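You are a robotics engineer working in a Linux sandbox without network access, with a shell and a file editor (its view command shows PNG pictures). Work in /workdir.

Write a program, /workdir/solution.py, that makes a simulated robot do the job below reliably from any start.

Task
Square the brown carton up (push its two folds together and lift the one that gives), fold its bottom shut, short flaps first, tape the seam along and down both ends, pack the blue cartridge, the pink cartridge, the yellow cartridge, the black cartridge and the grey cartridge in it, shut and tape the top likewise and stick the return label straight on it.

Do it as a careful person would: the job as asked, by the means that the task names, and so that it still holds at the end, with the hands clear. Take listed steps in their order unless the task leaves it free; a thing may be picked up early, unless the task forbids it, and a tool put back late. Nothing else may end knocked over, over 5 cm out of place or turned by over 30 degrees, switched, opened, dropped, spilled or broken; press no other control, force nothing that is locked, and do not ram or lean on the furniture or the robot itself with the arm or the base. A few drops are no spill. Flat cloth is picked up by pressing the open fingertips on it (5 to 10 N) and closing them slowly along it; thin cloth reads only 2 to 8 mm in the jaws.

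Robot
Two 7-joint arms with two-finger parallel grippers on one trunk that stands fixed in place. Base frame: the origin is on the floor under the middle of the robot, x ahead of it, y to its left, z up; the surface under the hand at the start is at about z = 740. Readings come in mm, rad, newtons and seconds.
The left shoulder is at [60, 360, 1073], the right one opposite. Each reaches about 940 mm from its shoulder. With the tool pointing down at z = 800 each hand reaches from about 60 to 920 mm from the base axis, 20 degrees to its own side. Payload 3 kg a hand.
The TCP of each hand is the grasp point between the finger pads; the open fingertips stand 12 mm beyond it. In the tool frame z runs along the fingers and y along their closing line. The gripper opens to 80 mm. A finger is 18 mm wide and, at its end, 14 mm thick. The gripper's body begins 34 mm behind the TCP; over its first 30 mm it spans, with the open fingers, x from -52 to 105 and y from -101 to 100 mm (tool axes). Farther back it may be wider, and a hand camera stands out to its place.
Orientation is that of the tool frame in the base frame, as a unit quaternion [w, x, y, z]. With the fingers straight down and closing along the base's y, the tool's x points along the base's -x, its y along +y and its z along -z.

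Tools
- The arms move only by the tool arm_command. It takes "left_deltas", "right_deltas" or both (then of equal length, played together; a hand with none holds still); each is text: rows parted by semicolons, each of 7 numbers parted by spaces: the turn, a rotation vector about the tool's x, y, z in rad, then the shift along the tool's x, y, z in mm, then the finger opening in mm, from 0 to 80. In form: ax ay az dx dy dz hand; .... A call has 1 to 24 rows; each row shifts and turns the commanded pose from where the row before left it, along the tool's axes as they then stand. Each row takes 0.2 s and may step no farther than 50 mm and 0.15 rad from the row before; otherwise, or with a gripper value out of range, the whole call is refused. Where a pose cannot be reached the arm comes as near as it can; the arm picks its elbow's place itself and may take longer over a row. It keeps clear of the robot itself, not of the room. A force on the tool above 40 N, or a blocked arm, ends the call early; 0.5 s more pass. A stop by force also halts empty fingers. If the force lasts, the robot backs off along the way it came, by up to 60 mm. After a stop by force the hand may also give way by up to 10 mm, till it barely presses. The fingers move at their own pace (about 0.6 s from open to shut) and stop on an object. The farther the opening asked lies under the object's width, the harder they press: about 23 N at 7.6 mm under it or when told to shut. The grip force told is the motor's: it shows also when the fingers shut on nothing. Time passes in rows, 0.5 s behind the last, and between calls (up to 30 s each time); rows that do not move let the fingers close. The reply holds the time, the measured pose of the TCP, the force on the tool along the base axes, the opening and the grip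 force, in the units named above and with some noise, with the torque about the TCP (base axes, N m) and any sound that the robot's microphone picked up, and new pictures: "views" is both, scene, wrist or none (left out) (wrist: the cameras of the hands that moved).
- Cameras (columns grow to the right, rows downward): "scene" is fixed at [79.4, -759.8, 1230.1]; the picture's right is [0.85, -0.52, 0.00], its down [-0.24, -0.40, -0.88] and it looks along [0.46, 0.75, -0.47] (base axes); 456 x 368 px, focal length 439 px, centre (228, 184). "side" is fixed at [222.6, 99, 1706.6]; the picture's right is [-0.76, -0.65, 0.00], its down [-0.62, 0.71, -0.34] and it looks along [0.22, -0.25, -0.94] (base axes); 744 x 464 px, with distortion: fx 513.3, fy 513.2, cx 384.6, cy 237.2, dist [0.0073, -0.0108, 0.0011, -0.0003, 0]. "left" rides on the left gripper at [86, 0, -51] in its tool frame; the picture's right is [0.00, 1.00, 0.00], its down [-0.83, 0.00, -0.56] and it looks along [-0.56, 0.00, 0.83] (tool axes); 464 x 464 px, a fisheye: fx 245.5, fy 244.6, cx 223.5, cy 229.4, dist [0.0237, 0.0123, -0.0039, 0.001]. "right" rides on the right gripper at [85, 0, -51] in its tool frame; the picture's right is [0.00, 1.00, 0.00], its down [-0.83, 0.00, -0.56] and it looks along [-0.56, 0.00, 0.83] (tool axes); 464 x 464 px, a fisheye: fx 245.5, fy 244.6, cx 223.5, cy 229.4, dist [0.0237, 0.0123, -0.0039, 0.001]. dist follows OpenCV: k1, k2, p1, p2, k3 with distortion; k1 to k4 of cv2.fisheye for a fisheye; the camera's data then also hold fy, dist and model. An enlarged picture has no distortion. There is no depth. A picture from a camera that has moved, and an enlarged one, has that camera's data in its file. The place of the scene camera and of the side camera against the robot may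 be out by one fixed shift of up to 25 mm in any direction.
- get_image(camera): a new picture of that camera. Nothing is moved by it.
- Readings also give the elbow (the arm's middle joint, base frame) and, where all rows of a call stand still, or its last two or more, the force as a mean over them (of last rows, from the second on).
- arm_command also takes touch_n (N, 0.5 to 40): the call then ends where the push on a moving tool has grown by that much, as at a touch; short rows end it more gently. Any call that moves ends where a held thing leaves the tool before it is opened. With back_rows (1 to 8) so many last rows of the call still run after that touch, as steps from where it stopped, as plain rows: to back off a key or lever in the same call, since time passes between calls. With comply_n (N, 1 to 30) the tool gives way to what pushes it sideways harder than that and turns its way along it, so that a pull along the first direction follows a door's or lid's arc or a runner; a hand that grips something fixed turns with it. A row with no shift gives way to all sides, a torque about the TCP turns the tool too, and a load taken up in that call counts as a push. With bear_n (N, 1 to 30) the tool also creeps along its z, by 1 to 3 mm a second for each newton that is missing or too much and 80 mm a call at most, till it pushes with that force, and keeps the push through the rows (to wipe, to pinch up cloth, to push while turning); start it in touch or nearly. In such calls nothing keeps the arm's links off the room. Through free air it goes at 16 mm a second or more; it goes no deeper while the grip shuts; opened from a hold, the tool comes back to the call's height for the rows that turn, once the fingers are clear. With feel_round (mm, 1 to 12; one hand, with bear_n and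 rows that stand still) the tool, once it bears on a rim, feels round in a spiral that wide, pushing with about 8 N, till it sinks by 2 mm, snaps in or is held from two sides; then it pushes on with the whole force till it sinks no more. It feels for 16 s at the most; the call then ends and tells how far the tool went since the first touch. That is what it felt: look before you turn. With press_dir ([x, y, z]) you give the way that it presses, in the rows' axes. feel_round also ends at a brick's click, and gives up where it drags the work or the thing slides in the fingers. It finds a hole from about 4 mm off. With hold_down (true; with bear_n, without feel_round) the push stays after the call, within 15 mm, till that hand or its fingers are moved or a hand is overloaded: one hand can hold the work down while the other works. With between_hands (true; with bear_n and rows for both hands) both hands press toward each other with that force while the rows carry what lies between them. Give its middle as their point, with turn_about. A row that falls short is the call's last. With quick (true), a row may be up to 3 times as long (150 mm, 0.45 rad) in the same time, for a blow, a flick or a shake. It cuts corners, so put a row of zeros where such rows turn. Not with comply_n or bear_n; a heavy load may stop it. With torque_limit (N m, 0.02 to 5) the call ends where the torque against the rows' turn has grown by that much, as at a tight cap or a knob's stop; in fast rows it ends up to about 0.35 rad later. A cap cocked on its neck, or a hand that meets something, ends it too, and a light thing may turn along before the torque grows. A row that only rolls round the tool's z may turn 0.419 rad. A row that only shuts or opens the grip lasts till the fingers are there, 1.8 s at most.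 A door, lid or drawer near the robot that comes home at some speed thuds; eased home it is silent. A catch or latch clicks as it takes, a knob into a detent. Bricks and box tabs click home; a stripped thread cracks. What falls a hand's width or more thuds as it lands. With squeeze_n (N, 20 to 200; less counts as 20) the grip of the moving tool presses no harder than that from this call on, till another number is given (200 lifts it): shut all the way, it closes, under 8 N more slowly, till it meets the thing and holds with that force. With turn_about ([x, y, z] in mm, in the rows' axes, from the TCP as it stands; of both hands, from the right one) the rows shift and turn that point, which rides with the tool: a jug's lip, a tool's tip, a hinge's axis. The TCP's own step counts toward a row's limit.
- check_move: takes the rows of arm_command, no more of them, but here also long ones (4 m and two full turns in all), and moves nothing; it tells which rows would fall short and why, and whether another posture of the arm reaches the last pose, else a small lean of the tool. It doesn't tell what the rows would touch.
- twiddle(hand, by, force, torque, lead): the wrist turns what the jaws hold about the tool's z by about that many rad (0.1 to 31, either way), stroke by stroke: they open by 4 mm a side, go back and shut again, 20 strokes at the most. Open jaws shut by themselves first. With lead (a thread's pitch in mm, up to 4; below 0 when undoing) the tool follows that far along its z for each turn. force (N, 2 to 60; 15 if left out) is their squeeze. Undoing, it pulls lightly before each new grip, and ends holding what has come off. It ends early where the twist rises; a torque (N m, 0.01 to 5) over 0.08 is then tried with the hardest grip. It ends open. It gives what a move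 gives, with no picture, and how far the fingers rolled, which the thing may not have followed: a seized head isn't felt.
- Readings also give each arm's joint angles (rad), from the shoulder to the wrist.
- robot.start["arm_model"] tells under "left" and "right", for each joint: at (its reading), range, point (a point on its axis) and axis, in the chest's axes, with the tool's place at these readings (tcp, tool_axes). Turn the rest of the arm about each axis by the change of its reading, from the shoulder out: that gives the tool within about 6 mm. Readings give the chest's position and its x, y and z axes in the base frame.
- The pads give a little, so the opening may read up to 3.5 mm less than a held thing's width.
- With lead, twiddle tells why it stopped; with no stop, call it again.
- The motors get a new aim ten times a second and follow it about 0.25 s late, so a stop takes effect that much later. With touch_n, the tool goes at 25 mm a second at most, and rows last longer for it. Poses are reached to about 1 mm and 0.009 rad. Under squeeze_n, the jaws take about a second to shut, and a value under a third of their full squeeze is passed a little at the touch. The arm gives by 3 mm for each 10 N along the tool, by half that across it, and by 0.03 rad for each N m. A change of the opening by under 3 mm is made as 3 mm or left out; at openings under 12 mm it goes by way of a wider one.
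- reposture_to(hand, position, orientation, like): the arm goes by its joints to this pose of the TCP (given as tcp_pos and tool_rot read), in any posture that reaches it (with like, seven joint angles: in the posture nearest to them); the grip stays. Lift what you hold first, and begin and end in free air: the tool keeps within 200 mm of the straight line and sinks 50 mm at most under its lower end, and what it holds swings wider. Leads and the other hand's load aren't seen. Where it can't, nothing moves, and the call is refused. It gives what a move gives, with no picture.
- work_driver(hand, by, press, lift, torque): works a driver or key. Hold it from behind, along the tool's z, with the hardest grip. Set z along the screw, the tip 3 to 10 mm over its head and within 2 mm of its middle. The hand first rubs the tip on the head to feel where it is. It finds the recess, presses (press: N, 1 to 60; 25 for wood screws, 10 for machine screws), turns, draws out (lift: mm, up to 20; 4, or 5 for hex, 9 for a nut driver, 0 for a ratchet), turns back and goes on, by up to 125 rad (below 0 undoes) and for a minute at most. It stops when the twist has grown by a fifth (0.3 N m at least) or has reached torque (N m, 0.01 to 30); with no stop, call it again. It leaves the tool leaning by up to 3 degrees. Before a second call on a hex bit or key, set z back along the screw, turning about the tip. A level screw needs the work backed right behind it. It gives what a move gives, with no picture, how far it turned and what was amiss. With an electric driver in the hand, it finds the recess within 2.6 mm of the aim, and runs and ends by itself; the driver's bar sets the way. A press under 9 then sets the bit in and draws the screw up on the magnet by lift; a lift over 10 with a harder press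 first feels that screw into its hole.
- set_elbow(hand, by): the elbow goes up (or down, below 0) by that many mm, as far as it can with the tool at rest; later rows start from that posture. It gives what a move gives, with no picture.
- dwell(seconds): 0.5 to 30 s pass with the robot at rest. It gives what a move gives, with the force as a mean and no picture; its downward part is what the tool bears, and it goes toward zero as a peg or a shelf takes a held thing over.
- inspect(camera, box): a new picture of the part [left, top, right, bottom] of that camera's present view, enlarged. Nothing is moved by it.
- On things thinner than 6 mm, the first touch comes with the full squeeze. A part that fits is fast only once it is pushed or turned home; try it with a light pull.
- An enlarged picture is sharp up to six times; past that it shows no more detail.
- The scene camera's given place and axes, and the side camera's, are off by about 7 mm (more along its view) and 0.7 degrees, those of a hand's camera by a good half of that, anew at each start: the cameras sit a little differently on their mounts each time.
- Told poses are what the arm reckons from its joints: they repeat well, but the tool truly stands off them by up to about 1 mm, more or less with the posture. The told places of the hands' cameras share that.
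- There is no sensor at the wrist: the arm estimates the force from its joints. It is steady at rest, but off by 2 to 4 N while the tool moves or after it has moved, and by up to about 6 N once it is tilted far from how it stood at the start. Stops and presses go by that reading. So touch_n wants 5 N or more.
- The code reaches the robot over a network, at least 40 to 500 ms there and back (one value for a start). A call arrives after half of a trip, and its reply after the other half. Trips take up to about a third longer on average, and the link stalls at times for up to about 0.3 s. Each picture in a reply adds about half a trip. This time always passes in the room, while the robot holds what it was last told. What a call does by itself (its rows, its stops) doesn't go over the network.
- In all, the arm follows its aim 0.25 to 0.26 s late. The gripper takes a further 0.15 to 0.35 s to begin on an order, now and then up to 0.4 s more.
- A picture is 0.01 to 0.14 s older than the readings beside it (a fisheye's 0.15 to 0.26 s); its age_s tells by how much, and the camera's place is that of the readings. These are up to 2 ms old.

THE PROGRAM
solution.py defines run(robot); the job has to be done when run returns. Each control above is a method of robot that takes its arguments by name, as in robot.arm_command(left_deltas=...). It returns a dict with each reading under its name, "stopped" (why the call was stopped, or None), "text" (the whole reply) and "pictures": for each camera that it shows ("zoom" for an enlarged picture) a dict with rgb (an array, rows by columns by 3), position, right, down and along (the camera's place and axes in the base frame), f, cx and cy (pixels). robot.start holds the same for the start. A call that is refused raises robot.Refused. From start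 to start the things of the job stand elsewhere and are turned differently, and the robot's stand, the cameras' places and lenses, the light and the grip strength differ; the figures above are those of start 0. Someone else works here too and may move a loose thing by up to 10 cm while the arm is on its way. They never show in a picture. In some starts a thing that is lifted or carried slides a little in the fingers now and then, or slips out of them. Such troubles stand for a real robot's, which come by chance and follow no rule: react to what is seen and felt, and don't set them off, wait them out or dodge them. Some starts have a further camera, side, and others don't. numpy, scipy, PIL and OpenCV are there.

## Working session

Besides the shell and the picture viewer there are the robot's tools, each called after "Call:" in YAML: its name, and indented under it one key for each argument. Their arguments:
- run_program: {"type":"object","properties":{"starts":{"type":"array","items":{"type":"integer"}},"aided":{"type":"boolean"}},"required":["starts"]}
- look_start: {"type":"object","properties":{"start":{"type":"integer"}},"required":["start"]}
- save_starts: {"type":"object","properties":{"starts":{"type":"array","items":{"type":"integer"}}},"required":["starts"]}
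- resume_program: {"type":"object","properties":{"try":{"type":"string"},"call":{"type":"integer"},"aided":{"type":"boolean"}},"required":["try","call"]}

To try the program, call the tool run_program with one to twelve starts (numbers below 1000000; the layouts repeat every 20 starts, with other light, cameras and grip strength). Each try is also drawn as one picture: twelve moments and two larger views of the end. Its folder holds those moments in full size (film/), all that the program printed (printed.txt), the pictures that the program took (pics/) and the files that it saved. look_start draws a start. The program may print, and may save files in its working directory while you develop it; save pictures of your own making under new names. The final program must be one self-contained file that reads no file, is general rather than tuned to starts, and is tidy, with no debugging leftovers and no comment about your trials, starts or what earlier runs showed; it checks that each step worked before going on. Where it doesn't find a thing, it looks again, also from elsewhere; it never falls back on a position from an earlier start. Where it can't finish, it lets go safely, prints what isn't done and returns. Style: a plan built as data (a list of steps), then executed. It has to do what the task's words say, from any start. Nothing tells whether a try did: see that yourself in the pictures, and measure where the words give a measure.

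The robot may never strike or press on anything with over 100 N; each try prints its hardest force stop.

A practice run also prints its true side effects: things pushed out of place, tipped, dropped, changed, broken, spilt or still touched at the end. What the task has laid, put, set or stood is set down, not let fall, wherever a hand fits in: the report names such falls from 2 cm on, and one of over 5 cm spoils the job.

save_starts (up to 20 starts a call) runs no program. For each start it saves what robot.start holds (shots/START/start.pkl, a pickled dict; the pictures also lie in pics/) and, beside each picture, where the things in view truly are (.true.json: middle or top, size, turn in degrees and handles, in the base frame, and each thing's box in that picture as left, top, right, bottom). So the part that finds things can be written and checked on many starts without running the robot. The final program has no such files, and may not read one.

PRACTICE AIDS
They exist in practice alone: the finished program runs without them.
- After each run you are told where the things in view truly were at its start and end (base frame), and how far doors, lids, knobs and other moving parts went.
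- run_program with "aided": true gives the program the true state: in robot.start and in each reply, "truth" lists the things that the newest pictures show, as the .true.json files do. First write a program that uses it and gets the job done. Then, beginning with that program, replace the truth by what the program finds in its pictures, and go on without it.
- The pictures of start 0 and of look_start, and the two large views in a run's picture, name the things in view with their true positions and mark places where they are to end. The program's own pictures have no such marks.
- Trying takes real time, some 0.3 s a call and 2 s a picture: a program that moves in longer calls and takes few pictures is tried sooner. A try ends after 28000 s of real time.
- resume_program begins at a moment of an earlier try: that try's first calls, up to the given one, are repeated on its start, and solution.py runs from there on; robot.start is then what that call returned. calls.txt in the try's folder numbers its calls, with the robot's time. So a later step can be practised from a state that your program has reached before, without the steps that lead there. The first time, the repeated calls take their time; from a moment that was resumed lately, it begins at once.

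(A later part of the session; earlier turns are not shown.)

```bash
cd /workdir; cat src/a_base.py src/b_arms.py
```

```text
"""Square up a flat carton, tape its bottom, pack five cartridges, tape its top and label it.

Lengths are in mm, angles in degrees and forces in N, all in the robot's base frame.
"""
import itertools
from collections import Counter, namedtuple

import cv2
import numpy as np
from scipy.optimize import least_squares
from scipy.spatial.transform import Rotation

# ------------------------------------------------------------------ sizes

TABLE = 740.0
SAFE = TABLE + 330                  # a hand at this height clears everything on the table
LENGTH, WIDTH, DEPTH = 220.0, 150.0, 102.0      # the carton between its creases
CARD, FLAP = 3.5, 75.0              # thickness of the card, length of a flap
RIM_INVERTED = TABLE + FLAP + DEPTH     # creases of the upper long flaps, bottom up
RIM_UPRIGHT = TABLE + CARD + DEPTH - 2      # the same, standing on its shut bottom
FLOOR = TABLE + 2 * CARD            # inside the upright carton
SHORT_DROP = 4.0                    # the short flaps are creased this much lower
CARTRIDGE = np.array([84.0, 24.0, 40.0])
STICKER = np.array([6.5, 0.0, 0.0]), np.array([61.0, 24.0, 31.0])      # middle and size, on both sides of it
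CHIP = np.array([-31.0, 0.0, 0.0]), np.array([12.0, 12.0, 40.0])        # the same, on its top
HANDLE = 20.0                       # width of the top of the tape gun's handle
LABEL = np.array([100.0, 64.0])
LABEL_HEIGHT = TABLE + 75           # of the label in its feeder
TIP = 12.0                          # the fingertips stand this far beyond the TCP
FINGER = 14.0                       # thickness of a fingertip
WRIST = 210.0, 88.0                 # the wrist's middle lies this far behind the TCP and off the tool's axis
REACH = 700.0                       # from the shoulder to the wrist's middle
CAMERA = np.array([86.0, 0.0, -51.0])       # in the tool frame
CAMERA_TILT = 34.0                  # its view leans this far from the fingers toward the tool's -x
COLOURS = ('blue', 'pink', 'yellow', 'black', 'grey')
ATTEMPTS = 4                        # at any one step
HANDS = ('left', 'right')
SIDE = {'left': -1, 'right': 1}
PARKED = {'left': np.array([480, 400, SAFE + 20]), 'right': np.array([400, -650, SAFE + 20])}
X, Y, Z = np.eye(3)


class Trouble(Exception):
    """A step did not work."""


def require(condition, complaint):
    if not condition:
        raise Trouble(complaint)


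# ------------------------------------------------------------------ geometry

def sin(angle):
    return np.sin(np.radians(angle))


def cos(angle):
    return np.cos(np.radians(angle))


def wrap(angle, period=360):
    return (angle + period / 2) % period - period / 2


def unit(vector):
    return np.asarray(vector, float) / np.linalg.norm(vector)


def heading(yaw):
    return np.array([cos(yaw), sin(yaw), 0.0])


def yaw_of(vector):
    return np.degrees(np.arctan2(vector[1], vector[0]))


def turn(axis, angle):
    return Rotation.from_rotvec(unit(axis) * np.radians(angle)).as_matrix()


def rotation_vector(matrix):
    return Rotation.from_matrix(matrix).as_rotvec()


def axes(z, x):
    """Orientation with the given z axis and its x axis as near to x as can be."""
    z = unit(z)
    y = unit(np.cross(z, x))
    return np.column_stack([np.cross(y, z), y, z])


def leaning(toward, tilt, x):
    """Orientation of a hand that points down and leans its wrist toward a direction."""
    return axes(-Z * cos(tilt) - toward * sin(tilt), x)


def sweep(start, end, step):
    return np.linspace(start, end, int(np.ceil(abs(end - start) / step)) + 1)


class Place(namedtuple('Place', 'x y yaw')):
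    """A place on the table with its axes: u along the yaw and w to the left of it."""

    @property
    def u(self):
        return heading(self.yaw)

    @property
    def w(self):
        return heading(self.yaw + 90)

    def at(self, u=0.0, w=0.0, z=0.0):
        return np.array([self.x, self.y, z]) + self.u * u + self.w * w

    def shifted(self, u=0.0, w=0.0, yaw=0.0):
        return Place(*self.at(u, w)[:2], self.yaw + yaw)

    def toward(self, other, share):
        return Place(*(a + (b - a) * share for a, b in zip(self, other)))

    def distance(self, other):
        return np.hypot(self.x - other.x, self.y - other.y)

    def near(self, other, distance, angle):
        return self.distance(other) < distance and abs(wrap(self.yaw - other.yaw)) < angle


class Pose(namedtuple('Pose', 'p R grip')):
    """Position, orientation and opening of a hand."""

    def moved(self, shift):
        return self._replace(p=self.p + shift)

    def raised(self, height):
        return self.moved(Z * max(0.0, height - self.p[2]))

    def opened(self, grip):
        return self._replace(grip=grip)

    def point(self, local):
        return self.p + self.R @ local


class Block(namedtuple('Block', 'p R size')):
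    """Middle, axes and size of a square block."""

    def corners(self):
        return self.p + (np.array(list(itertools.product((-0.5, 0.5), repeat=3))) * self.size) @ self.R.T

    def distances(self, points):
        beyond = np.abs((points - self.p) @ self.R) - self.size / 2
        return np.linalg.norm(np.maximum(beyond, 0), axis=1) + np.minimum(beyond.max(1), 0)


def standing(place, length, width, low, high):
    return Block(place.at(z=(low + high) / 2), turn(Z, place.yaw), np.array([length, width, high - low]))


def pose_with(local, point, R, grip):
    """The pose that puts a point given in the tool frame on a point in the room."""
    return Pose(point - R @ np.asarray(local, float), R, grip)


def tips_on(point, R, grip, normal):
    """The pose in which both fingertips touch a surface with their edges on both sides of a point."""
    edge = -8 * np.clip(normal @ R[:, 0] / 0.15, -1, 1)
    return pose_with((edge, 0, TIP - 1), point, R, grip)


def by_hand(pairs):
    """Turn a list of {hand: pose} into {hand: list of poses}."""
    return {hand: [pair[hand] for pair in pairs] for hand in pairs[0]}


# ------------------------------------------------------------------ arms

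class Kinematics:
    """Chooses postures of one arm that stay away from its joint limits."""

    def __init__(self, model, chest):
        self.rest = np.array(model['at'])
        self.points = np.array(model['point']) + chest
        self.axes = np.array([unit(axis) for axis in model['axis']])
        self.tcp = np.array(model['tcp']) + chest
        self.tool = np.array(model['tool_axes']).T
        self.low, self.high = np.array(model['range']).T
        self.skew = np.array([np.cross(np.eye(3), axis) for axis in self.axes])

    def forward(self, q):
        """Tool position and orientation, joint points and joint axes for a stack of postures."""
        angle = (q - self.rest)[..., None, None]
        turns = np.eye(3) + np.sin(angle) * self.skew + (1 - np.cos(angle)) * (self.skew @ self.skew)
        R, shift, points, directions = np.tile(np.eye(3), (len(q), 1, 1)), np.zeros((len(q), 3)), [], []
        for i, point in enumerate(self.points):
            points.append(R @ point + shift)
            directions.append(R @ self.axes[i])
            R = R @ turns[:, i]
            shift = points[-1] - R @ point
        return R @ self.tcp + shift, R @ self.tool, np.stack(points, 1), np.stack(directions, 1)

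    def strain(self, q):
        """How awkward the postures are, and the gradient of that."""
        near = np.maximum(0, 0.6 - (q - self.low)) - np.maximum(0, 0.6 - (self.high - q))
        gradient = -6 * near
        gradient[:, 2] += 0.4 * q[:, 2]
        return 3 * (near ** 2).sum(1) + 0.2 * q[:, 2] ** 2, gradient

    def solve(self, pose, q, rounds):
        for k in range(rounds):
            p, R, points, directions = self.forward(q)
            error = np.c_[(pose.p - p) / 300, rotation_vector(pose.R @ R.transpose(0, 2, 1))]
            Jt = np.concatenate([np.cross(directions, p[:, None] - points) / 300, directions], 2)
            J = Jt.transpose(0, 2, 1)
            inverse = Jt @ np.linalg.inv(J @ Jt + 1e-3 * np.eye(6))
            step = inverse @ error[..., None]
            if k < rounds - 4:
                step -= 0.25 * (np.eye(7) - inverse @ J) @ self.strain(q)[1][..., None]
            step = step[..., 0]
            step *= np.minimum(1, 0.4 / (np.abs(step).max(1, keepdims=True) + 1e-9))
            q = np.clip(q + step, self.low + 0.02, self.high - 0.02)
        return q, self.strain(q)[0] + 100 * np.linalg.norm(error, axis=1)

    def posture(self, poses):
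        """The best posture in which to begin a path, and the worst strain along the path."""
        wrist = poses[0].point(-200 * Z) - self.points[0]
        swing = np.arctan2(wrist[1], wrist[0]) * self.axes[0, 2]
        seeds = [[swing, 0.3, 0, 2, bend, 1.2, roll] for bend in (-1.3, 0, 1.3) for roll in (-2.6, -0.8, 1.0)]
        first, worst = self.solve(poses[0], np.array(seeds), 40)
        q = first
        for pose in poses[1:]:
            q, strain = self.solve(pose, q, 16)
            worst = np.maximum(worst, strain)
        return first[worst.argmin()], worst.min()


class Arms:
    """Moves the hands through poses and keeps track of what they were told."""

    def __init__(self, robot):
        self.robot = robot
        self.reading = robot.start
        chest = np.array(robot.start['chest position'], float)
        self.kinematics = {hand: Kinematics(robot.start['arm_model'][hand], chest) for hand in HANDS}
        self.aim = {hand: self.pose(hand) for hand in HANDS}

    def pose(self, hand):
        quaternion = np.roll(self.reading[hand + '_tool_rot'], -1)
        return Pose(np.array(self.reading[hand + '_tcp_pos'], float),
                    Rotation.from_quat(quaternion).as_matrix(), self.width(hand))

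    def width(self, hand):
        return float(np.clip(self.reading[hand + '_grip_width'], 0, 80))

    def force(self, hand):
        return np.array(self.reading[hand + '_wrist_force'], float)

    def shoulder(self, hand):
        return self.kinematics[hand].points[0]

    def strain(self, **paths):
        return max(self.kinematics[hand].posture(path)[1] for hand, path in paths.items())

    def carrying_strain(self, hand, taking, putting):
        """The strain along two paths, plus how far the wrist has to unwind on its way from one to the other."""
        (first, strain), (second, more) = (self.kinematics[hand].posture(path) for path in (taking, putting))
        return strain + more + abs((second - first)[[4, 6]].sum())

    def rows(self, paths, step, swing):
        """Cut the paths into rows of equal count for all hands."""
        rows = {hand: [] for hand in paths}
        now = {hand: self.aim[hand] for hand in paths}
        for goals in zip(*paths.values()):
            goals = dict(zip(paths, goals))
            turns = {hand: rotation_vector(now[hand].R.T @ goals[hand].R) for hand in paths}
            count = int(np.ceil(max(max(np.linalg.norm(goals[hand].p - now[hand].p) / step,
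                                        np.linalg.norm(turns[hand]) / swing, 1) for hand in paths)))
            for hand, goal in goals.items():
                R, part = now[hand].R, turns[hand] / count
                for _ in range(count):
                    rows[hand].append([*part, *R.T @ (goal.p - now[hand].p) / count, goal.grip])
                    R = R @ Rotation.from_rotvec(part).as_matrix()
            now = goals
        return rows

    def move(self, step=40, swing=0.14, hold=0, touch=None, slack=6, **paths):
        """Move one hand or both through poses. With touch, tell whether they met something."""
        paths = {hand: [path] if isinstance(path, Pose) else list(path) for hand, path in paths.items()}
        rows = self.rows(paths, step, swing)
        for hand, path in paths.items():
            rows[hand] += [[0] * 6 + [path[-1].grip]] * hold
        options = {'touch_n': touch} if touch else {}
        for i in range(0, len(rows[hand]), 24):
            text = {hand + '_deltas': ';'.join(' '.join('%.5f' % v for v in row) for row in rows[hand][i:i + 24])
                    for hand in paths}
            self.reading = self.robot.arm_command(views='none', **text, **options)
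            if self.reading['stopped']:
                for hand in HANDS:
                    grip = rows[hand][i][-1] if hand in paths else self.aim[hand].grip
                    self.aim[hand] = self.pose(hand).opened(grip)
                require(touch and 'as much as was asked' in self.reading['stopped'], self.reading['stopped'])
                return True
        for hand, path in paths.items():
            self.aim[hand] = path[-1]
        short = [hand for hand in paths if self.shortfall(hand) > slack]
        require(not short, 'the %s hand fell short of its pose' % ' and the '.join(short))
        return False

    def shortfall(self, hand):
        """How far a hand is from its aim, beyond what it gives under load. Its aim follows if it is far."""
        pose, aim = self.pose(hand), self.aim[hand]
        give = np.linalg.norm(self.force(hand))
        miss = max(np.linalg.norm(pose.p - aim.p) - 0.5 * give,
                   75 * np.linalg.norm(rotation_vector(pose.R.T @ aim.R)) - 0.25 * give)
        if miss > 6:
            self.aim[hand] = pose.opened(aim.grip)
        return miss

    def shift(self, shift, *hands, **options):
        return self.move(**{hand: self.aim[hand].moved(shift) for hand in hands}, **options)

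    def wait(self, seconds):
        self.reading = self.robot.dwell(seconds=seconds)

    def grip(self, hand, opening):
        self.move(**{hand: self.aim[hand].opened(opening)}, hold=4)
        return self.width(hand)

    def within_reach(self, hand, pose):
        """The pose, drawn toward the shoulder as far as it has to be for the arm to reach it with ease."""
        for _ in range(40):
            arm = pose.point(-WRIST[0] * Z) - self.shoulder(hand)
            along = arm @ pose.R[:, 2]
            if np.hypot(along, np.sqrt(arm @ arm - along ** 2) - WRIST[1]) < REACH:
                break
            pose = pose.moved(-5 * unit(arm * [1, 1, 0]))
        return pose

    def climb(self, hand, pose, height):
        """The way up from a pose to a height."""
        return [self.within_reach(hand, pose.raised(z)) for z in np.linspace(pose.p[2], height, 5)[1:]]

    def rise(self, *hands, height=SAFE):
        low = {hand: self.climb(hand, self.aim[hand], height) for hand in hands if self.aim[hand].p[2] < height - 1}
        if low:
            self.move(**low, step=48, slack=80)

    def swing_to(self, hand, pose, posture):
        """Go by the joints to a pose, in a posture like the given one. Tell whether there is a way."""
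        quaternion = np.roll(Rotation.from_matrix(pose.R).as_quat(), 1)
        grip = self.aim[hand].grip
        try:
            self.reading = self.robot.reposture_to(hand=hand, position=pose.p.tolist(),
                                                   orientation=quaternion.tolist(), like=posture.tolist())
        except self.robot.Refused:
            return False
        if self.reading['stopped']:
            self.aim[hand] = self.pose(hand).opened(grip)
            raise Trouble(self.reading['stopped'])
        self.aim[hand] = pose.opened(grip)
        return self.shortfall(hand) <= 6

    def swing_level(self, hand, pose, posture, cuts=2):
        """Swing to a pose; where the hand would stray or sink on the way, make two swings of it."""
        kinematics, start = self.kinematics[hand], self.aim[hand].p
        halfway = (posture + self.reading[hand + '_joint angles'])[None] / 2
        p, R = (part[0] for part in kinematics.forward(halfway)[:2])
        middle = (start + pose.p) / 2
        if not cuts or np.linalg.norm(p - middle) < 160 and p[2] > min(start[2], pose.p[2]) - 35:
            return self.swing_to(hand, pose, posture)
        stop = self.within_reach(hand, Pose(p + (middle - p) / 3, R, 0).raised(middle[2]))
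        self.swing_level(hand, stop, kinematics.solve(stop, halfway, 4)[0][0], cuts - 1)
        return self.swing_level(hand, pose, posture, cuts - 1)

    def travel(self, hand, pose, then):
        """Swing to a pose in a posture that suits the poses that follow."""
        posture, _ = self.kinematics[hand].posture([pose, *then[::max(1, len(then) // 8)], then[-1]])
        return self.swing_level(hand, pose, posture)

    def bring(self, height=SAFE, **paths):
        """Bring the hands through free air to the beginnings of their paths, but no lower than height."""
        self.rise(*paths, height=height)
        goals = {hand: self.within_reach(hand, path[0].raised(height)) for hand, path in paths.items()}
        waiting = list(paths)
        for aside in (0, 0, 80, 80, 160, 160):
            waiting = [hand for hand in waiting
                       if not self.travel(hand, goals[hand].moved(-SIDE[hand] * aside * Y), paths[hand])]
        if any(np.linalg.norm(self.aim[hand].p - goal.p) > 1 for hand, goal in goals.items()):
            self.move(**goals, slack=20 if waiting else 60)

    def approach(self, height=SAFE, **paths):
        """Bring the hands over the beginnings of their paths and down onto them."""
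        self.bring(height, **paths)
        self.move(**{hand: self.climb(hand, path[0], height)[-2::-1] + path[:1] for hand, path in paths.items()},
                  step=30, hold=1)

    def park(self, *hands):
        homes = {hand: Pose(PARKED[hand], axes(-Z, -X), self.aim[hand].grip) for hand in hands}
        self.bring(**{hand: [home] for hand, home in homes.items() if np.linalg.norm(self.aim[hand].p - home.p) > 1})
```

```bash
cd /workdir; sed -n 1,330p src/c_eyes.py
```

```text
# ------------------------------------------------------------------ pictures

OPEN_TIPS = np.array([[3.8, -42.9, 0.0], [3.8, 42.9, 0.0]])    # their middles in the tool frame


class View:
    """A picture of a hand's fisheye camera, with the camera's mounting error and colour cast taken out."""

    def __init__(self, picture, opening=80, mount=np.zeros(6), white=np.ones(3)):
        self.picture, self.opening = picture, opening
        self.rgb = picture['rgb'].astype(np.float32) / np.float32(white)
        self.focal = np.array([picture['f'], picture.get('fy', picture['f'])])
        self.centre = np.array([picture['cx'], picture['cy']])
        self.told = np.column_stack([picture['right'], picture['down'], picture['along']])
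        self.remount(mount)

    def remount(self, mount):
        self.p = self.picture['position'] + self.told @ mount[:3]
        self.R = self.told @ Rotation.from_rotvec(np.radians(mount[3:])).as_matrix()

    def bent(self, angle):
        return angle * np.polyval([*self.picture['dist'][::-1], 1], angle ** 2)

    def pixels(self, points):
        local = (points - self.p) @ self.R
        radius = np.linalg.norm(local[..., :2], axis=-1, keepdims=True) + 1e-9
        return self.centre + self.focal * local[..., :2] / radius * self.bent(np.arctan2(radius, local[..., 2:]))

    def directions(self, pixels):
        """Lines of sight in the camera's own axes."""
        offset = (pixels - self.centre) / self.focal
        radius = np.linalg.norm(offset, axis=1, keepdims=True) + 1e-9
        angles = np.linspace(0, 1.5, 300)
        angle = np.interp(radius, self.bent(angles), angles)
        return np.c_[offset / radius * np.sin(angle), np.cos(angle)]

    def clear(self, pixels):
        """Which pixels show the room, not the rim of the lens or the fingers."""
        across, down = np.moveaxis((pixels - self.centre) / self.focal, -1, 0)
        inside = (pixels > 1).all(-1) & (pixels < np.array(self.rgb.shape[1::-1]) - 2).all(-1)
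        between = (np.abs(across) < self.opening / 200 - 0.14) & (down < 0.55)
        return inside & (np.hypot(across, down) < 1.04) & (between | (down < 0.25))

    def sample(self, points):
        pixels = self.pixels(points).astype(np.float32)
        return cv2.remap(self.rgb, pixels, None, cv2.INTER_LINEAR), self.clear(pixels)

    def features(self):
        grey = cv2.resize(cv2.cvtColor(self.picture['rgb'], cv2.COLOR_RGB2GRAY), None, fx=2, fy=2,
                          interpolation=cv2.INTER_CUBIC)
        points, descriptors = cv2.SIFT_create(1500, contrastThreshold=0.02).detectAndCompute(grey, None)
        pixels = np.array([point.pt for point in points]) / 2 - 0.375
        keep = self.clear(pixels)
        return self.directions(pixels[keep]), descriptors[keep]


def soft(value, low, high):
    return np.clip((value - low) / (high - low), 0, 1)


def fingertips(views):
    """Lines of sight to the two open fingertips, which are black in all views of their hand."""
    light = np.max([view.rgb.mean(-1) / np.percentile(view.rgb.mean(-1), 90) for view in views], 0)
    pixels = np.indices(light.shape)[::-1].reshape(2, -1).T
    across, down = ((pixels - views[0].centre) / views[0].focal).T
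    weights = [soft(light.ravel(), 0.55, 0.4) * (np.hypot(across - side, down - 0.39) < 0.2) for side in (-0.44, 0.44)]
    return views[0].directions(np.array([weight @ pixels / weight.sum() for weight in weights]))


def find_mounts(views, poses):
    """How each hand's camera really sits: lines of sight to the same spot have to meet.

    The views of each hand end with one that was taken in the given pose of that hand.
    """
    features = [(view, *view.features()) for hand in HANDS for view in views[hand]]
    pairs = []
    for (first, rays, looks), (second, other_rays, other_looks) in itertools.combinations(features, 2):
        matches = cv2.BFMatcher().knnMatch(looks, other_looks, k=2)
        a, b = np.array([(m.queryIdx, m.trainIdx) for m, n in matches if m.distance < 0.75 * n.distance]
                        + [(0, 0)]).T
        pairs.append((first, second, rays[a], other_rays[b]))
    tips = {hand: fingertips(views[hand]) for hand in HANDS}

    def misses(mounts):
        for hand, mount in zip(HANDS, mounts.reshape(2, 6)):
            for view in views[hand]:
                view.remount(mount)
        errors = []
        for first, second, a, b in pairs:
            base, a, b = unit(second.p - first.p), a @ first.R.T, b @ second.R.T
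            errors.append(np.cross(a, b) @ base / np.sqrt(2.01 - (a @ base) ** 2 - (b @ base) ** 2))
        return np.degrees(np.concatenate(errors))

    def errors(mounts):
        spots = misses(mounts)[good] / noise
        own = [np.cross(views[hand][-1].R @ ray, poses[hand].point(tip) - views[hand][-1].p) / 0.18
               for hand in HANDS for ray, tip in zip(tips[hand], OPEN_TIPS)]
        return np.r_[spots / np.sqrt(1 + np.abs(spots)), np.ravel(own), mounts / spread]

    spread, mounts = np.tile([3, 3, 5, 0.35, 0.35, 0.35], 2), np.zeros(12)
    for noise in (0.5, 0.2, 0.1, 0.08):
        good = np.abs(misses(mounts)) < 4 * noise
        mounts = least_squares(errors, mounts, x_scale=spread).x
    return dict(zip(HANDS, mounts.reshape(2, 6)))


def shares(rgb):
    return np.moveaxis(rgb / (rgb.sum(-1, keepdims=True) + 0.02), -1, 0)


def hue(rgb):
    """Runs from 0 for red to 1 for yellow."""
    r, g, b = shares(rgb)
    return (g - b) / np.maximum(r - b, 0.01)


def brown(rgb):
    r, _, b = shares(rgb)
    return soft(r - b, 0.04, 0.19) * soft(np.abs(hue(rgb) - 0.56), 0.25, 0.15)


def green(rgb):
    r, g, b = shares(rgb)
    return soft(g - r, 0.02, 0.11) * soft(g - b, -0.01, 0.01)


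def navy(rgb):
    r, _, b = shares(rgb)
    return soft(b - r, 0.02, 0.06) * soft(rgb.mean(-1), 0.55, 0.35)


def neutral(rgb):
    return soft(np.ptp(rgb, axis=-1) / (rgb.sum(-1) + 0.15), 0.12, 0.07)


def blue(rgb):
    r, _, b = shares(rgb)
    return soft(b - r, 0.15, 0.3)


def pink(rgb):
    r, g, b = shares(rgb)
    return soft(r - g, 0.1, 0.25) * soft(b - g, 0, 0.05)


def yellow(rgb):
    _, g, b = shares(rgb)
    return soft(g - b, 0.15, 0.25) * soft(hue(rgb), 0.62, 0.72)


def black(rgb):
    return neutral(rgb) * soft(rgb.mean(-1), 0.45, 0.25)


def grey(rgb):
    return neutral(rgb) * soft(rgb.mean(-1), 0.15, 0.35) * soft(rgb.mean(-1), 0.95, 0.8)


def drab(rgb):
    """Much less brown than most of the picture, as black and grey look within the carton."""
    r, _, b = shares(rgb)
    return soft((r - b) / np.median(r - b), 0.7, 0.55) * (1 - blue(rgb) - pink(rgb))


INKS = {'blue': blue, 'pink': pink, 'yellow': yellow, 'black': black, 'grey': grey}


def white_of(view):
    """The colour of the bare table below a camera."""
    rgb, clear = view.sample(grid(Place(view.p[0] + 40, view.p[1], 0), TABLE, 180, 4))
    rgb, light = rgb[clear], rgb[clear].sum(1)
    return np.median(rgb[(light > np.percentile(light, 60)) & (np.ptp(rgb, axis=1) < 0.12 * light)], 0)


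def grid(place, z, half, mm):
    """Points of a level square about a place; rows run along its u and columns along its w."""
    steps = np.arange(-int(half / mm), int(half / mm) + 1) * mm
    return place.at(z=z) + steps[:, None, None] * place.u + steps[None, :, None] * place.w


class Chart:
    """Where a view shows one colour, cast onto a level plane."""

    def __init__(self, view, colour, place, z, half, mm):
        points = grid(place._replace(yaw=0), z, half, mm)
        self.rgb, clear = view.sample(points)
        self.view, self.p, self.R, self.corner, self.mm = view, view.p, view.R, points[0, 0], mm
        self.clear = clear.astype(np.float32)
        self.mask = colour(self.rgb) * self.clear

    def draw(self, solids):
        """The outline that convex solids would have in this chart."""
        canvas = np.zeros(np.multiply(self.mask.shape, 3), np.uint8)
        for corners in solids:
            rays = (corners - self.view.p) @ self.view.R @ self.R.T
            hits = self.p + rays * (self.corner[2] - self.p[2]) / np.minimum(rays[:, 2:], -1)
            outline = np.int32(((hits - self.corner)[:, 1::-1] / self.mm * 3 + 1) * 16)
            cv2.fillConvexPoly(canvas, cv2.convexHull(outline), 255, shift=4)
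        return cv2.resize(canvas, self.mask.shape, interpolation=cv2.INTER_AREA) * self.clear / 255

    def misfit(self, solids, blur):
        stride = max(1, int(blur / self.mm))
        errors = cv2.GaussianBlur(self.draw(solids) - self.mask, None, blur / self.mm)
        return errors[::stride, ::stride].ravel() * stride * self.mm

    def agreement(self, solids):
        """The part of the outline that has the colour inside it and not outside it."""
        drawn, ring = self.draw(solids), np.ones((2 * int(7 / self.mm) + 1,) * 2, np.uint8)
        inner, outer = drawn - cv2.erode(drawn, ring), (cv2.dilate(drawn, ring) - drawn) * self.clear
        return (inner * self.mask).sum() / (inner.sum() + 1) - (outer * self.mask).sum() / (outer.sum() + 1)


class CardChart(Chart):
    """A chart of brown card, however pale the light makes it, that leaves out the gun with its brown tape."""

    def __init__(self, view, place, z, mm, gun):
        super().__init__(view, brown, place, z, 340, mm)
        if gun:
            self.clear *= 1 - self.draw([standing(gun.shifted(150), 180, 160, TABLE, TABLE + 56).corners()])
        near = cv2.dilate(self.mask, np.ones((2 * int(5 / mm) + 1,) * 2, np.uint8))
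        self.mask *= self.clear / np.maximum(near, 0.55)


def search(charts, shape, centre, yaws):
    """The place near the charts' centre at which a shape covers their colour best."""
    best = -np.inf, centre
    for yaw in yaws:
        score = 0
        for chart in charts:
            drawn = chart.draw(shape(centre._replace(yaw=yaw)))
            pattern = 2 * drawn - cv2.dilate(drawn, np.ones((2 * int(15 / chart.mm) + 1,) * 2, np.uint8))
            score = score + cv2.filter2D(chart.mask - 0.4 * chart.clear, -1, pattern, borderType=cv2.BORDER_CONSTANT)
        spot = np.unravel_index(score.argmax(), score.shape)
        if score[spot] > best[0]:
            best = score[spot], Place(*(chart.corner[:2] + np.multiply(spot, chart.mm)), yaw)
    return best[1]


def fit(charts, shape, guess, spread, blurs=(12, 6, 3, 1.5)):
    """Adjust the numbers that describe a shape till its outlines match the charts."""
    guess, spread = np.array(guess, float), np.array(spread, float)

    def errors(values, blur):
        solids = shape(values)
        return np.concatenate([chart.misfit(solids, blur) for chart in charts] + [(values - guess) / spread])

    values = guess
    for blur in blurs:
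        for _ in range(4):
            steps = np.diag(np.minimum(spread / 3, max(1, blur / 3)))
            slopes = np.array([(errors(values + step, blur) - errors(values - step, blur)) / (2 * step.max())
                               for step in steps])
            change = -np.linalg.solve(slopes @ slopes.T, slopes @ errors(values, blur))
            values = values + change / max(1, np.abs(change).max() / (3 * blur))
            if np.abs(change).max() < blur / 8:
                break
    return values


def rectangle(view, centre, reach, size, z, mm, yaws):
    """The level rectangle of a size that has the clearest edge on every side, as (contrast, place)."""
    length, width = np.int32(np.round(np.divide(size, 2 * mm)))
    step, found = max(1, round(2 / mm)), []
    for yaw in yaws:
        points = grid(centre._replace(yaw=yaw), z, reach + size[0] / 2 + 5, mm)
        rgb, clear = view.sample(points)
        image, cues = np.log(rgb + 0.05), []
        for axis, half, other in ((0, length, width), (1, width, length)):
            jump = (np.roll(image, step, axis) - np.roll(image, -step, axis)) * clear[..., None]
            along = 2 * int(other * 0.85) + 1
            edge = np.linalg.norm(cv2.blur(jump, (along, step | 1) if axis == 0 else (step | 1, along)), axis=-1)
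            cues += [np.roll(edge, half, axis), np.roll(edge, -half, axis)]
        score = len(cues) / sum(1 / (cue + 0.01) for cue in cues)
        score *= np.linalg.norm(points - centre.at(z=z), axis=-1) <= reach
        found.append((score.max(), Place(*points.reshape(-1, 3)[score.argmax(), :2], yaw)))
    return max(found)


def table_edge(view, near):
    """The place on the table's front edge that is level with a place on it."""
    best = None
    for yaw in range(-12, 13):
        points = grid(Place(near.x - 200, near.y, yaw), TABLE, 400, 3)
        rgb, clear = view.sample(points)
        light = np.log(rgb.sum(-1) + 0.05)
        rise = np.percentile((np.roll(light, -2, 0) - np.roll(light, 2, 0)) * clear, 40, axis=1)
        middle = points[:, len(points) // 2]
        rise *= (middle[:, 0] > 150) & (middle[:, 0] < near.x - 80)
        edges = np.flatnonzero((rise > 0.1) & (rise >= np.roll(rise, 1)) & (rise >= np.roll(rise, -1)))
        for row in edges[-1:]:
            option = round(middle[row, 0] / 30) + rise[row], Place(*middle[row, :2], yaw)
            best = max(best or option, option)
    require(best, "the table's edge is not to be seen")
    return best[1]


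# ------------------------------------------------------------------ shapes of the things

def solid(origin, *edges):
    """The corners of a block that three edges span."""
    return origin + np.array(list(itertools.product((0, 1), repeat=3))) @ np.array(edges)


class Carton(namedtuple('Carton', 'place rim shear near right far left')):
    """The carton with the angle between its walls and the inward angles of its upper flaps.

    It stands with the creases of those flaps at the height rim, or, with no rim, lies with its front wall at place.
    """

    @property
    def middle(self):
        return self.place if self.rim else self.place.shifted(WIDTH / 2 * cos(self.shear))

    def centred(self, middle):
        return self._replace(place=middle if self.rim else middle.shifted(-WIDTH / 2 * cos(self.shear)))

    def with_flaps(self, short=None, long=None):
        ends = {} if short is None else {'left': short, 'right': short}
        sides = {} if long is None else {'near': long, 'far': long}
        return self._replace(**ends, **sides)

    def numbers(self):
        return [*self.place, *self[2:7 if self.rim else 3]]

    def with_numbers(self, numbers):
        return Carton(Place(*numbers[:3]), self.rim, *numbers[3:], *self[len(numbers) - 1:])

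    def shape(self):
        u = self.place.u
        across, up = (self.place.w, Z) if self.rim else (Z, self.place.w)
```

```bash
cd /workdir; sed -n 330,629p src/c_eyes.py
```

```text
        across, up = (self.place.w, Z) if self.rim else (Z, self.place.w)
        slant = WIDTH * (u * cos(self.shear) + across * sin(self.shear))
        corner = self.place.at(z=self.rim - DEPTH / 2) - slant / 2 if self.rim else self.place.at(z=TABLE + CARD)
        corner = corner - u * LENGTH / 2
        solids = [solid(np.r_[corner[:2], TABLE], u * LENGTH, slant, Z)] if self.rim else []     # the shade within
        lower = 90 if self.rim == RIM_UPRIGHT else 0
        for edge, upper, drop in zip((u * LENGTH, slant, -u * LENGTH, -slant), self[3:], (0, SHORT_DROP) * 2):
            along = unit(edge)
            inward = across * (along @ u) - u * (along @ across)
            solids.append(solid(corner - up * (DEPTH / 2 - drop), edge, -inward * CARD, up * (DEPTH - 2 * drop)))
            for end, angle in ((up, upper), (-up, lower)):
                solids.append(solid(corner + end * (DEPTH / 2 - drop) + along * 4, edge - along * 8,
                                    FLAP * (end * cos(angle) + inward * sin(angle)),
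                                    CARD * (end * sin(angle) - inward * cos(angle))))
            corner = corner + edge
        return solids


def gun_shape(gun):
    hub = [gun.at(122 + 36.3 * cos(angle), 26.5 + 36.3 * sin(angle), TABLE + 54) for angle in range(0, 360, 15)]
    return [standing(gun.shifted(-1.3, -0.4), 128, 21, TABLE + 18, TABLE + 43).corners(), np.array(hub)]


def overturned_gun_shape(gun):
    hub = [gun.at(122 + 36.3 * cos(angle), -27 - 36.3 * sin(angle), TABLE + 54) for angle in range(25, 160, 10)]
    return [standing(gun.shifted(-8), 108, 21, TABLE + 10, TABLE + 36).corners(), np.array(hub)]


def feeder_block(feeder):
    return standing(feeder, 120, 118, TABLE, LABEL_HEIGHT - 3)


def cartridge_shape(place):
    return [standing(place, *CARTRIDGE[:2], TABLE, TABLE + CARTRIDGE[2]).corners()]


def cartridge_marks():
    """Points on a cartridge's edges as (point, direction, normal, normal), and on its paint as (point, normal)."""
    edges, paint = [], []
    for (along, out, aside), s, t in itertools.product(itertools.permutations((X, Y, Z)), (-1, 1), (-1, 1)):
        for share in (-0.36, -0.12, 0.12, 0.36):
            spot, normal = along * share + (out * s + aside * t) / 2, out * s
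            if out.argmax() < aside.argmax():
                edges.append((spot * CARTRIDGE, along * CARTRIDGE, normal, aside * t))
            if out is Y:
                edges.append((STICKER[0] + spot * STICKER[1], along * STICKER[1] * 0.6, normal, normal))
            if normal[2] > 0 and abs(share) < 0.2:
                edges.append((CHIP[0] + spot * CHIP[1], along * 40, normal, normal))
            if abs(share) < 0.2:
                paint.append(((spot + along * share) * CARTRIDGE - 3 * aside * t, normal * (along @ CARTRIDGE)))
    return (np.float32(marks).transpose(1, 0, 2) for marks in (edges, paint))


EDGES, PAINT = cartridge_marks()
RESTING = np.eye(3), turn(X, 90), turn(Y, 90)
FLIPS = np.array([np.eye(3)] * 9 + [turn(axis, 180) for axis in (X, Y, Z)])
POLISHING = (3.5, 42, 24, 6), (2, 20, 30, 8), (1, 8, 40, 10), (0.6, 5, 60, 8)    # blur, poses kept, tries, rounds


class Sketch(Chart):
    """A chart that also holds the edges, as complex numbers that turn twice as fast as the edges do."""

    def __init__(self, view, colour, place, half):
        super().__init__(view, colour, place, TABLE + 30, half, 1)
        light = cv2.GaussianBlur(np.log(self.rgb + 0.15), None, 0.8)
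        edges = -((np.gradient(light, axis=0) + 1j * np.gradient(light, axis=1)) ** 2).mean(-1)
        contrast = np.sqrt(np.abs(edges)) + 1e-6
        edges *= self.clear / contrast / (contrast + 0.03)
        layers = np.float32(np.dstack([edges.real, edges.imag, self.mask, self.clear]))
        self.layers = {blur: cv2.GaussianBlur(layers, None, blur) for blur, *_ in POLISHING}

    def cast(self, points):
        rays = points - np.float32(self.p)
        origin = np.float32(self.p - self.corner)
        return origin[:2] - rays[..., :2] * (origin[2] / rays[..., 2:])

    def read(self, spots, blur):
        return np.moveaxis(cv2.remap(self.layers[blur], spots[..., ::-1].copy(), None, cv2.INTER_LINEAR), -1, 0)

    def support(self, p, R, blur):
        """For a stack of cartridge poses: the edges found, the edges in sight, the paint found, the paint in sight."""
        p, back, eye = p[:, None], R.transpose(0, 2, 1), (np.float32(self.p) - p[:, None]) @ R
        points = p + EDGES[0] @ back
        spots = self.cast(points)
        along = (self.cast(points + 0.01 * EDGES[1] @ back) - spots).view(np.complex64)[..., 0]
        length = np.abs(along) * (np.maximum(*(((eye - EDGES[0]) * normal).sum(-1) for normal in EDGES[2:])) > 10)
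        real, imaginary, _, clear = self.read(spots, blur)
        edge = ((real + 1j * imaginary) * (np.conj(along) / (np.abs(along) + 1e-9)) ** 2).real
        area = np.maximum(((eye - PAINT[0]) * PAINT[1]).sum(-1), 0) / 6000
        paint = self.read(self.cast(p + PAINT[0] @ back), blur)[2:]
        return np.array([edge * length, clear * length]).sum(-1), (paint * area).sum(-1)


# ------------------------------------------------------------------ finding the things

def match_carton(views, guesses, spot, gun):
    """How well the best of the guessed states of the carton can be made to fit the views, and that fit."""
    results = []
    for guess in guesses:
        level = guess.rim - 30 if guess.rim else TABLE + 8 + WIDTH / 2 * sin(guess.shear)
        coarse, fine = ([CardChart(view, spot, level, mm, gun) for view in views] for mm in (5, 2))
        carton = guess.centred(search(coarse, lambda middle: guess.centred(middle).shape(),
                                      spot, guess.place.yaw + np.arange(-48, 49, 8)))
        spread = [50, 50, 20] + [6] * (len(carton.numbers()) - 3)
        for charts, blurs in ((coarse, (15, 7)), (fine, (3, 1.5))):
            carton = carton.with_numbers(fit(charts, lambda numbers: guess.with_numbers(numbers).shape(),
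                                             carton.numbers(), spread, blurs))
        results.append((np.mean([chart.agreement(carton.shape()) for chart in fine]), carton))
    return max(results, key=lambda result: result[0])


def rough_place(views, colour, shape, centre, z, reach, yaws):
    return search([Chart(view, colour, centre, z, reach, 4) for view in views], shape, centre, yaws)


def match_gun(views, spot, shape):
    gun = rough_place(views, green, shape, spot, TABLE + 44, 320, range(-180, 180, 8))
    chart = Chart(views[-1], green, gun.shifted(50), TABLE + 44, 170, 1)
    gun = Place(*fit([chart], lambda numbers: shape(Place(*numbers)), gun, [50, 50, 20]))
    return gun if min(chart.agreement([part]) for part in shape(gun)) > 0.55 else None


def gun_droop(view, hand):
    """How far the gun has turned between the fingers: its butt then nears the camera and looks wider."""
    width = 0.1
    for side in (-1, 1):
        points = np.array([[hand.point((x, side * y, -13)) for y in np.arange(0.1, 30, 0.2)] for x in (66, 70, 74)])
        rgb = view.sample(points)[0]
        r, g, _ = shares(rgb)
        tint, dark = soft(g - r, 0.04, 0.12), soft(rgb[..., 0], 0.06, 0.03)     # its middle is dark when very near
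        paint = np.minimum.accumulate(np.maximum(tint, dark), 1) * tint * soft(rgb[..., 1] - rgb[..., 0], 0.015, 0.04)
        width += np.median(np.maximum.accumulate(paint[:, ::-1], 1).sum(1)) * 0.2
    return np.degrees(np.arctan(0.46 * (1 - HANDLE / width)))


def match_cartridge(views, colour, spot, reach, others):
    """The cartridge of a colour that stands, lies or leans near a spot, outside the other things, or None."""
    sketches = [Sketch(view, INKS[colour], spot, reach + 130) for view in views]

    def rate(p, R, blur):
        shape, p, R = p.shape[:-1], np.float32(p.reshape(-1, 3)), np.float32(R.reshape(-1, 3, 3))
        edge, paint = sum(np.array(sketch.support(p, R, blur)) for sketch in sketches)
        tilt = np.degrees(np.arccos(np.minimum(1, np.abs(R[:, 2]).max(1))))
        afloat = np.abs(p[:, 2] - np.abs(R[:, 2]) @ CARTRIDGE / 2 - TABLE - 3)
        score = edge[0] / (edge[1] + 5) * (0.3 + paint[0] / (paint[1] + 2))
        score *= 1 - 0.06 * soft(tilt, 0, 8) - 0.02 * np.sqrt(np.maximum(0, afloat - 2))
        for other in others:
            score *= soft(other.distances(p), 1, 8)
        return score.reshape(shape)

    starts = []
    for rest in RESTING:
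        points = grid(spot, TABLE + 5 + np.abs(rest[2]) @ CARTRIDGE / 2, reach, 6)
        turns = [turn(Z, yaw) @ rest for yaw in range(0, 180, 12)]
        scores = np.array([rate(points, np.tile(R, (points.size // 3, 1, 1)), POLISHING[0][0]) for R in turns])
        best = np.float32(scores.max(0))
        peaks = sorted(zip(*np.nonzero(best == cv2.dilate(best, np.ones((3, 3))))), key=lambda peak: -best[peak])
        starts += [(points[peak], turns[scores.argmax(0)[peak]]) for peak in peaks[:14]]
    p, R = (np.array(part) for part in zip(*starts))
    random = np.random.default_rng(0)
    for blur, kept, tries, rounds in POLISHING:
        best = np.argsort(-rate(p, R, blur))[:kept]
        p, R = p[best], R[best]
        for _ in range(rounds):
            shifts, swings = random.normal(size=(2, tries, len(p), 3)) * random.random((tries, len(p), 1)) * blur
            turns = Rotation.from_rotvec(swings.reshape(-1, 3) / 20).as_matrix().reshape(tries, -1, 3, 3)
            p, R = np.r_[[p], p + 1.2 * shifts], np.r_[[R], turns @ R @ random.choice(FLIPS, (tries, len(R)))]
            scores = rate(p, R, blur)
            best = scores.argmax(0), np.arange(scores.shape[1])
            p, R, score = p[best], R[best], scores[best]
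    return Block(p[score.argmax()], R[score.argmax()], CARTRIDGE) if score.max() > 0.45 else None


def match_label(views, spot, z=LABEL_HEIGHT):
    for reach, mm, swings in ((120, 2, np.arange(-45, 46, 3)), (6, 0.5, np.arange(-3, 3.1, 0.5))):
        contrast, spot = max(rectangle(view, spot, reach, LABEL, z, mm, spot.yaw + swings) for view in views)
    return spot if contrast > 0.6 else None


def contents(views, box, colour):
    """How much of a colour the views show in the open carton, in square cm."""
    points = grid(box, TABLE + 35, 90, 2)[:, 12:-12]
    ink = drab if colour in ('black', 'grey') else INKS[colour]
    return np.mean([cv2.erode(ink(view.sample(points)[0]), np.ones((3, 3))).sum() * 0.04 for view in views])


def tape_contrasts(views, box, rim):
    """How well the tape stands out from the card beside it, stretch by stretch of the seam and the end walls."""
    stretches = {'the seam at %d mm' % u: (box.at(u, 0, rim + CARD / 2), box.u, views.values())
                 for u in range(-99, 100, 18)}
    for hand, side in SIDE.items():
        for depth in (14, 32):
            spot = box.at(side * (LENGTH / 2 + CARD), 0, rim + CARD - depth)
            stretches['the %s end %d mm down' % (hand, depth)] = spot, Z, [views[hand]]
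    across = np.arange(-50, 51, 2)
    strip, card = (np.abs(across) > 5) & (np.abs(across) < 19), np.abs(across) > 31
    contrasts = {}
    for name, (spot, along, seeing) in stretches.items():
        points = spot + np.linspace(-2, 2, 5)[:, None, None] * along + across[None, :, None] * box.w
        lights = [np.log(view.sample(points)[0].mean(0) + 0.05) for view in seeing]
        contrasts[name] = max(np.linalg.norm(np.median(light[strip], 0) - np.median(light[card], 0))
                              for light in lights)
    return contrasts


# ------------------------------------------------------------------ looking

def looking(place, back, height, dip=10):
    """An open hand whose camera looks along a place's yaw from behind and above it, and dip degrees over it."""
    tilt = np.degrees(np.arctan2(back, height)) + dip - CAMERA_TILT
    return pose_with(CAMERA, place.at(-back, 0, TABLE + height), leaning(-place.u, tilt, -place.u), 80)


def from_above(hand, spot):
    """Three looks straight down from round a spot, with the hand just higher than the open carton."""
    spot = spot._replace(yaw=-SIDE[hand] * np.interp(spot.x, [400, 800], [45, 125]))
    return [looking(spot.shifted(u, w), 0, 292, 0) for u, w in ((-10, -80), (90, 0), (-10, 80))]


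def surroundings(place, step):
    """Where to look for a thing that is no longer at its place."""
    return [place] + [Place(place.x + x * step, place.y + y * step, place.yaw)
                      for x, y in ((0, -1), (0, 1), (1, 0), (-1, 0))]


class Eyes:
    """Finds the things with the hands' cameras."""

    def __init__(self, robot, arms):
        self.robot, self.arms = robot, arms
        self.mounts = {hand: np.zeros(6) for hand in HANDS}
        self.whites = {hand: np.ones(3) for hand in HANDS}
        self.views = {}

    def view(self, hand):
        picture = self.robot.get_image(camera=hand)['pictures'][hand]
        return View(picture, self.arms.width(hand), self.mounts[hand], self.whites[hand])

    def look(self, **poses):
        self.arms.bring(**{hand: [pose] for hand, pose in poses.items()})
        self.arms.move(**{hand: self.arms.within_reach(hand, pose) for hand, pose in poses.items()}, slack=60)
        return {hand: self.view(hand) for hand in poses}

    def survey(self):
        """Look over the table from four sides, and learn from that how the cameras sit and see."""
        self.mounts = {hand: np.zeros(6) for hand in HANDS}
        self.whites = {hand: np.ones(3) for hand in HANDS}
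        rounds = [self.look(left=looking(Place(600, 100, yaw), back, height, 0),
                            right=looking(Place(600, -300, yaw), back, height, 0))
                  for yaw, back, height in ((50, 280, 450), (0, 280, 500), (-50, 280, 450), (0, 20, 480))]
        views = {hand: [pair[hand] for pair in rounds] for hand in HANDS}
        self.mounts = find_mounts(views, {hand: self.arms.pose(hand) for hand in HANDS})
        self.whites = {hand: white_of(views[hand][-1]) for hand in HANDS}
        return {hand: [View(view.picture, 80, self.mounts[hand], self.whites[hand]) for view in views[hand]]
                for hand in HANDS}

    def from_side(self, hand, spot):
        """A look across a spot from the hand's own side, as steep as the arm can reach."""
        for more in range(0, 300, 30):
            pose = looking(spot._replace(yaw=90 * SIDE[hand] - 15), 230 + more, 510 - more / 3)
            if self.arms.within_reach(hand, pose) is pose:
                break
        return pose

    def carton(self, guesses, gun):
        """The carton, seen from its left and its right, in the one of the guessed states that fits best."""
        spots = surroundings(guesses[0].middle, 120)
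        for _ in range(6):
            spot = spots.pop(0)
            self.views = self.look(**{hand: self.from_side(hand, spot) for hand in HANDS})
            agreement, carton = match_carton(self.views.values(), guesses, spot, gun)
            if agreement > 0.45 and carton.middle.distance(spot) < 45:
                return carton
            if agreement > 0.3 and carton.middle.distance(spot) >= 45:
                spots.insert(0, carton.middle)
            if not spots:
                break
        raise Trouble('the carton is not to be seen as it should be')

    def scan(self, hand, poses):
        poses = [self.arms.within_reach(hand, pose) for pose in poses]
        self.arms.bring(**{hand: poses})
        views = []
        for pose in poses:
            self.arms.move(**{hand: pose}, slack=60)
            views.append(self.view(hand))
        return views

    def find(self, name, hand, guess, poses_for, match, near=15):
        """Hover over a thing till it is seen where it was expected; look round for it if it is gone."""
        spots = surroundings(guess, 110)
        for _ in range(8):
            require(spots, 'the %s is not to be seen' % name)
            spot = spots.pop(0)
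            place = match(self.scan(hand, poses_for(spot)), spot)
            if place and place.near(spot, near, 10):
                return place
            if place:
                spots.insert(0, place)
        raise Trouble('the %s does not stay in its place' % name)
```

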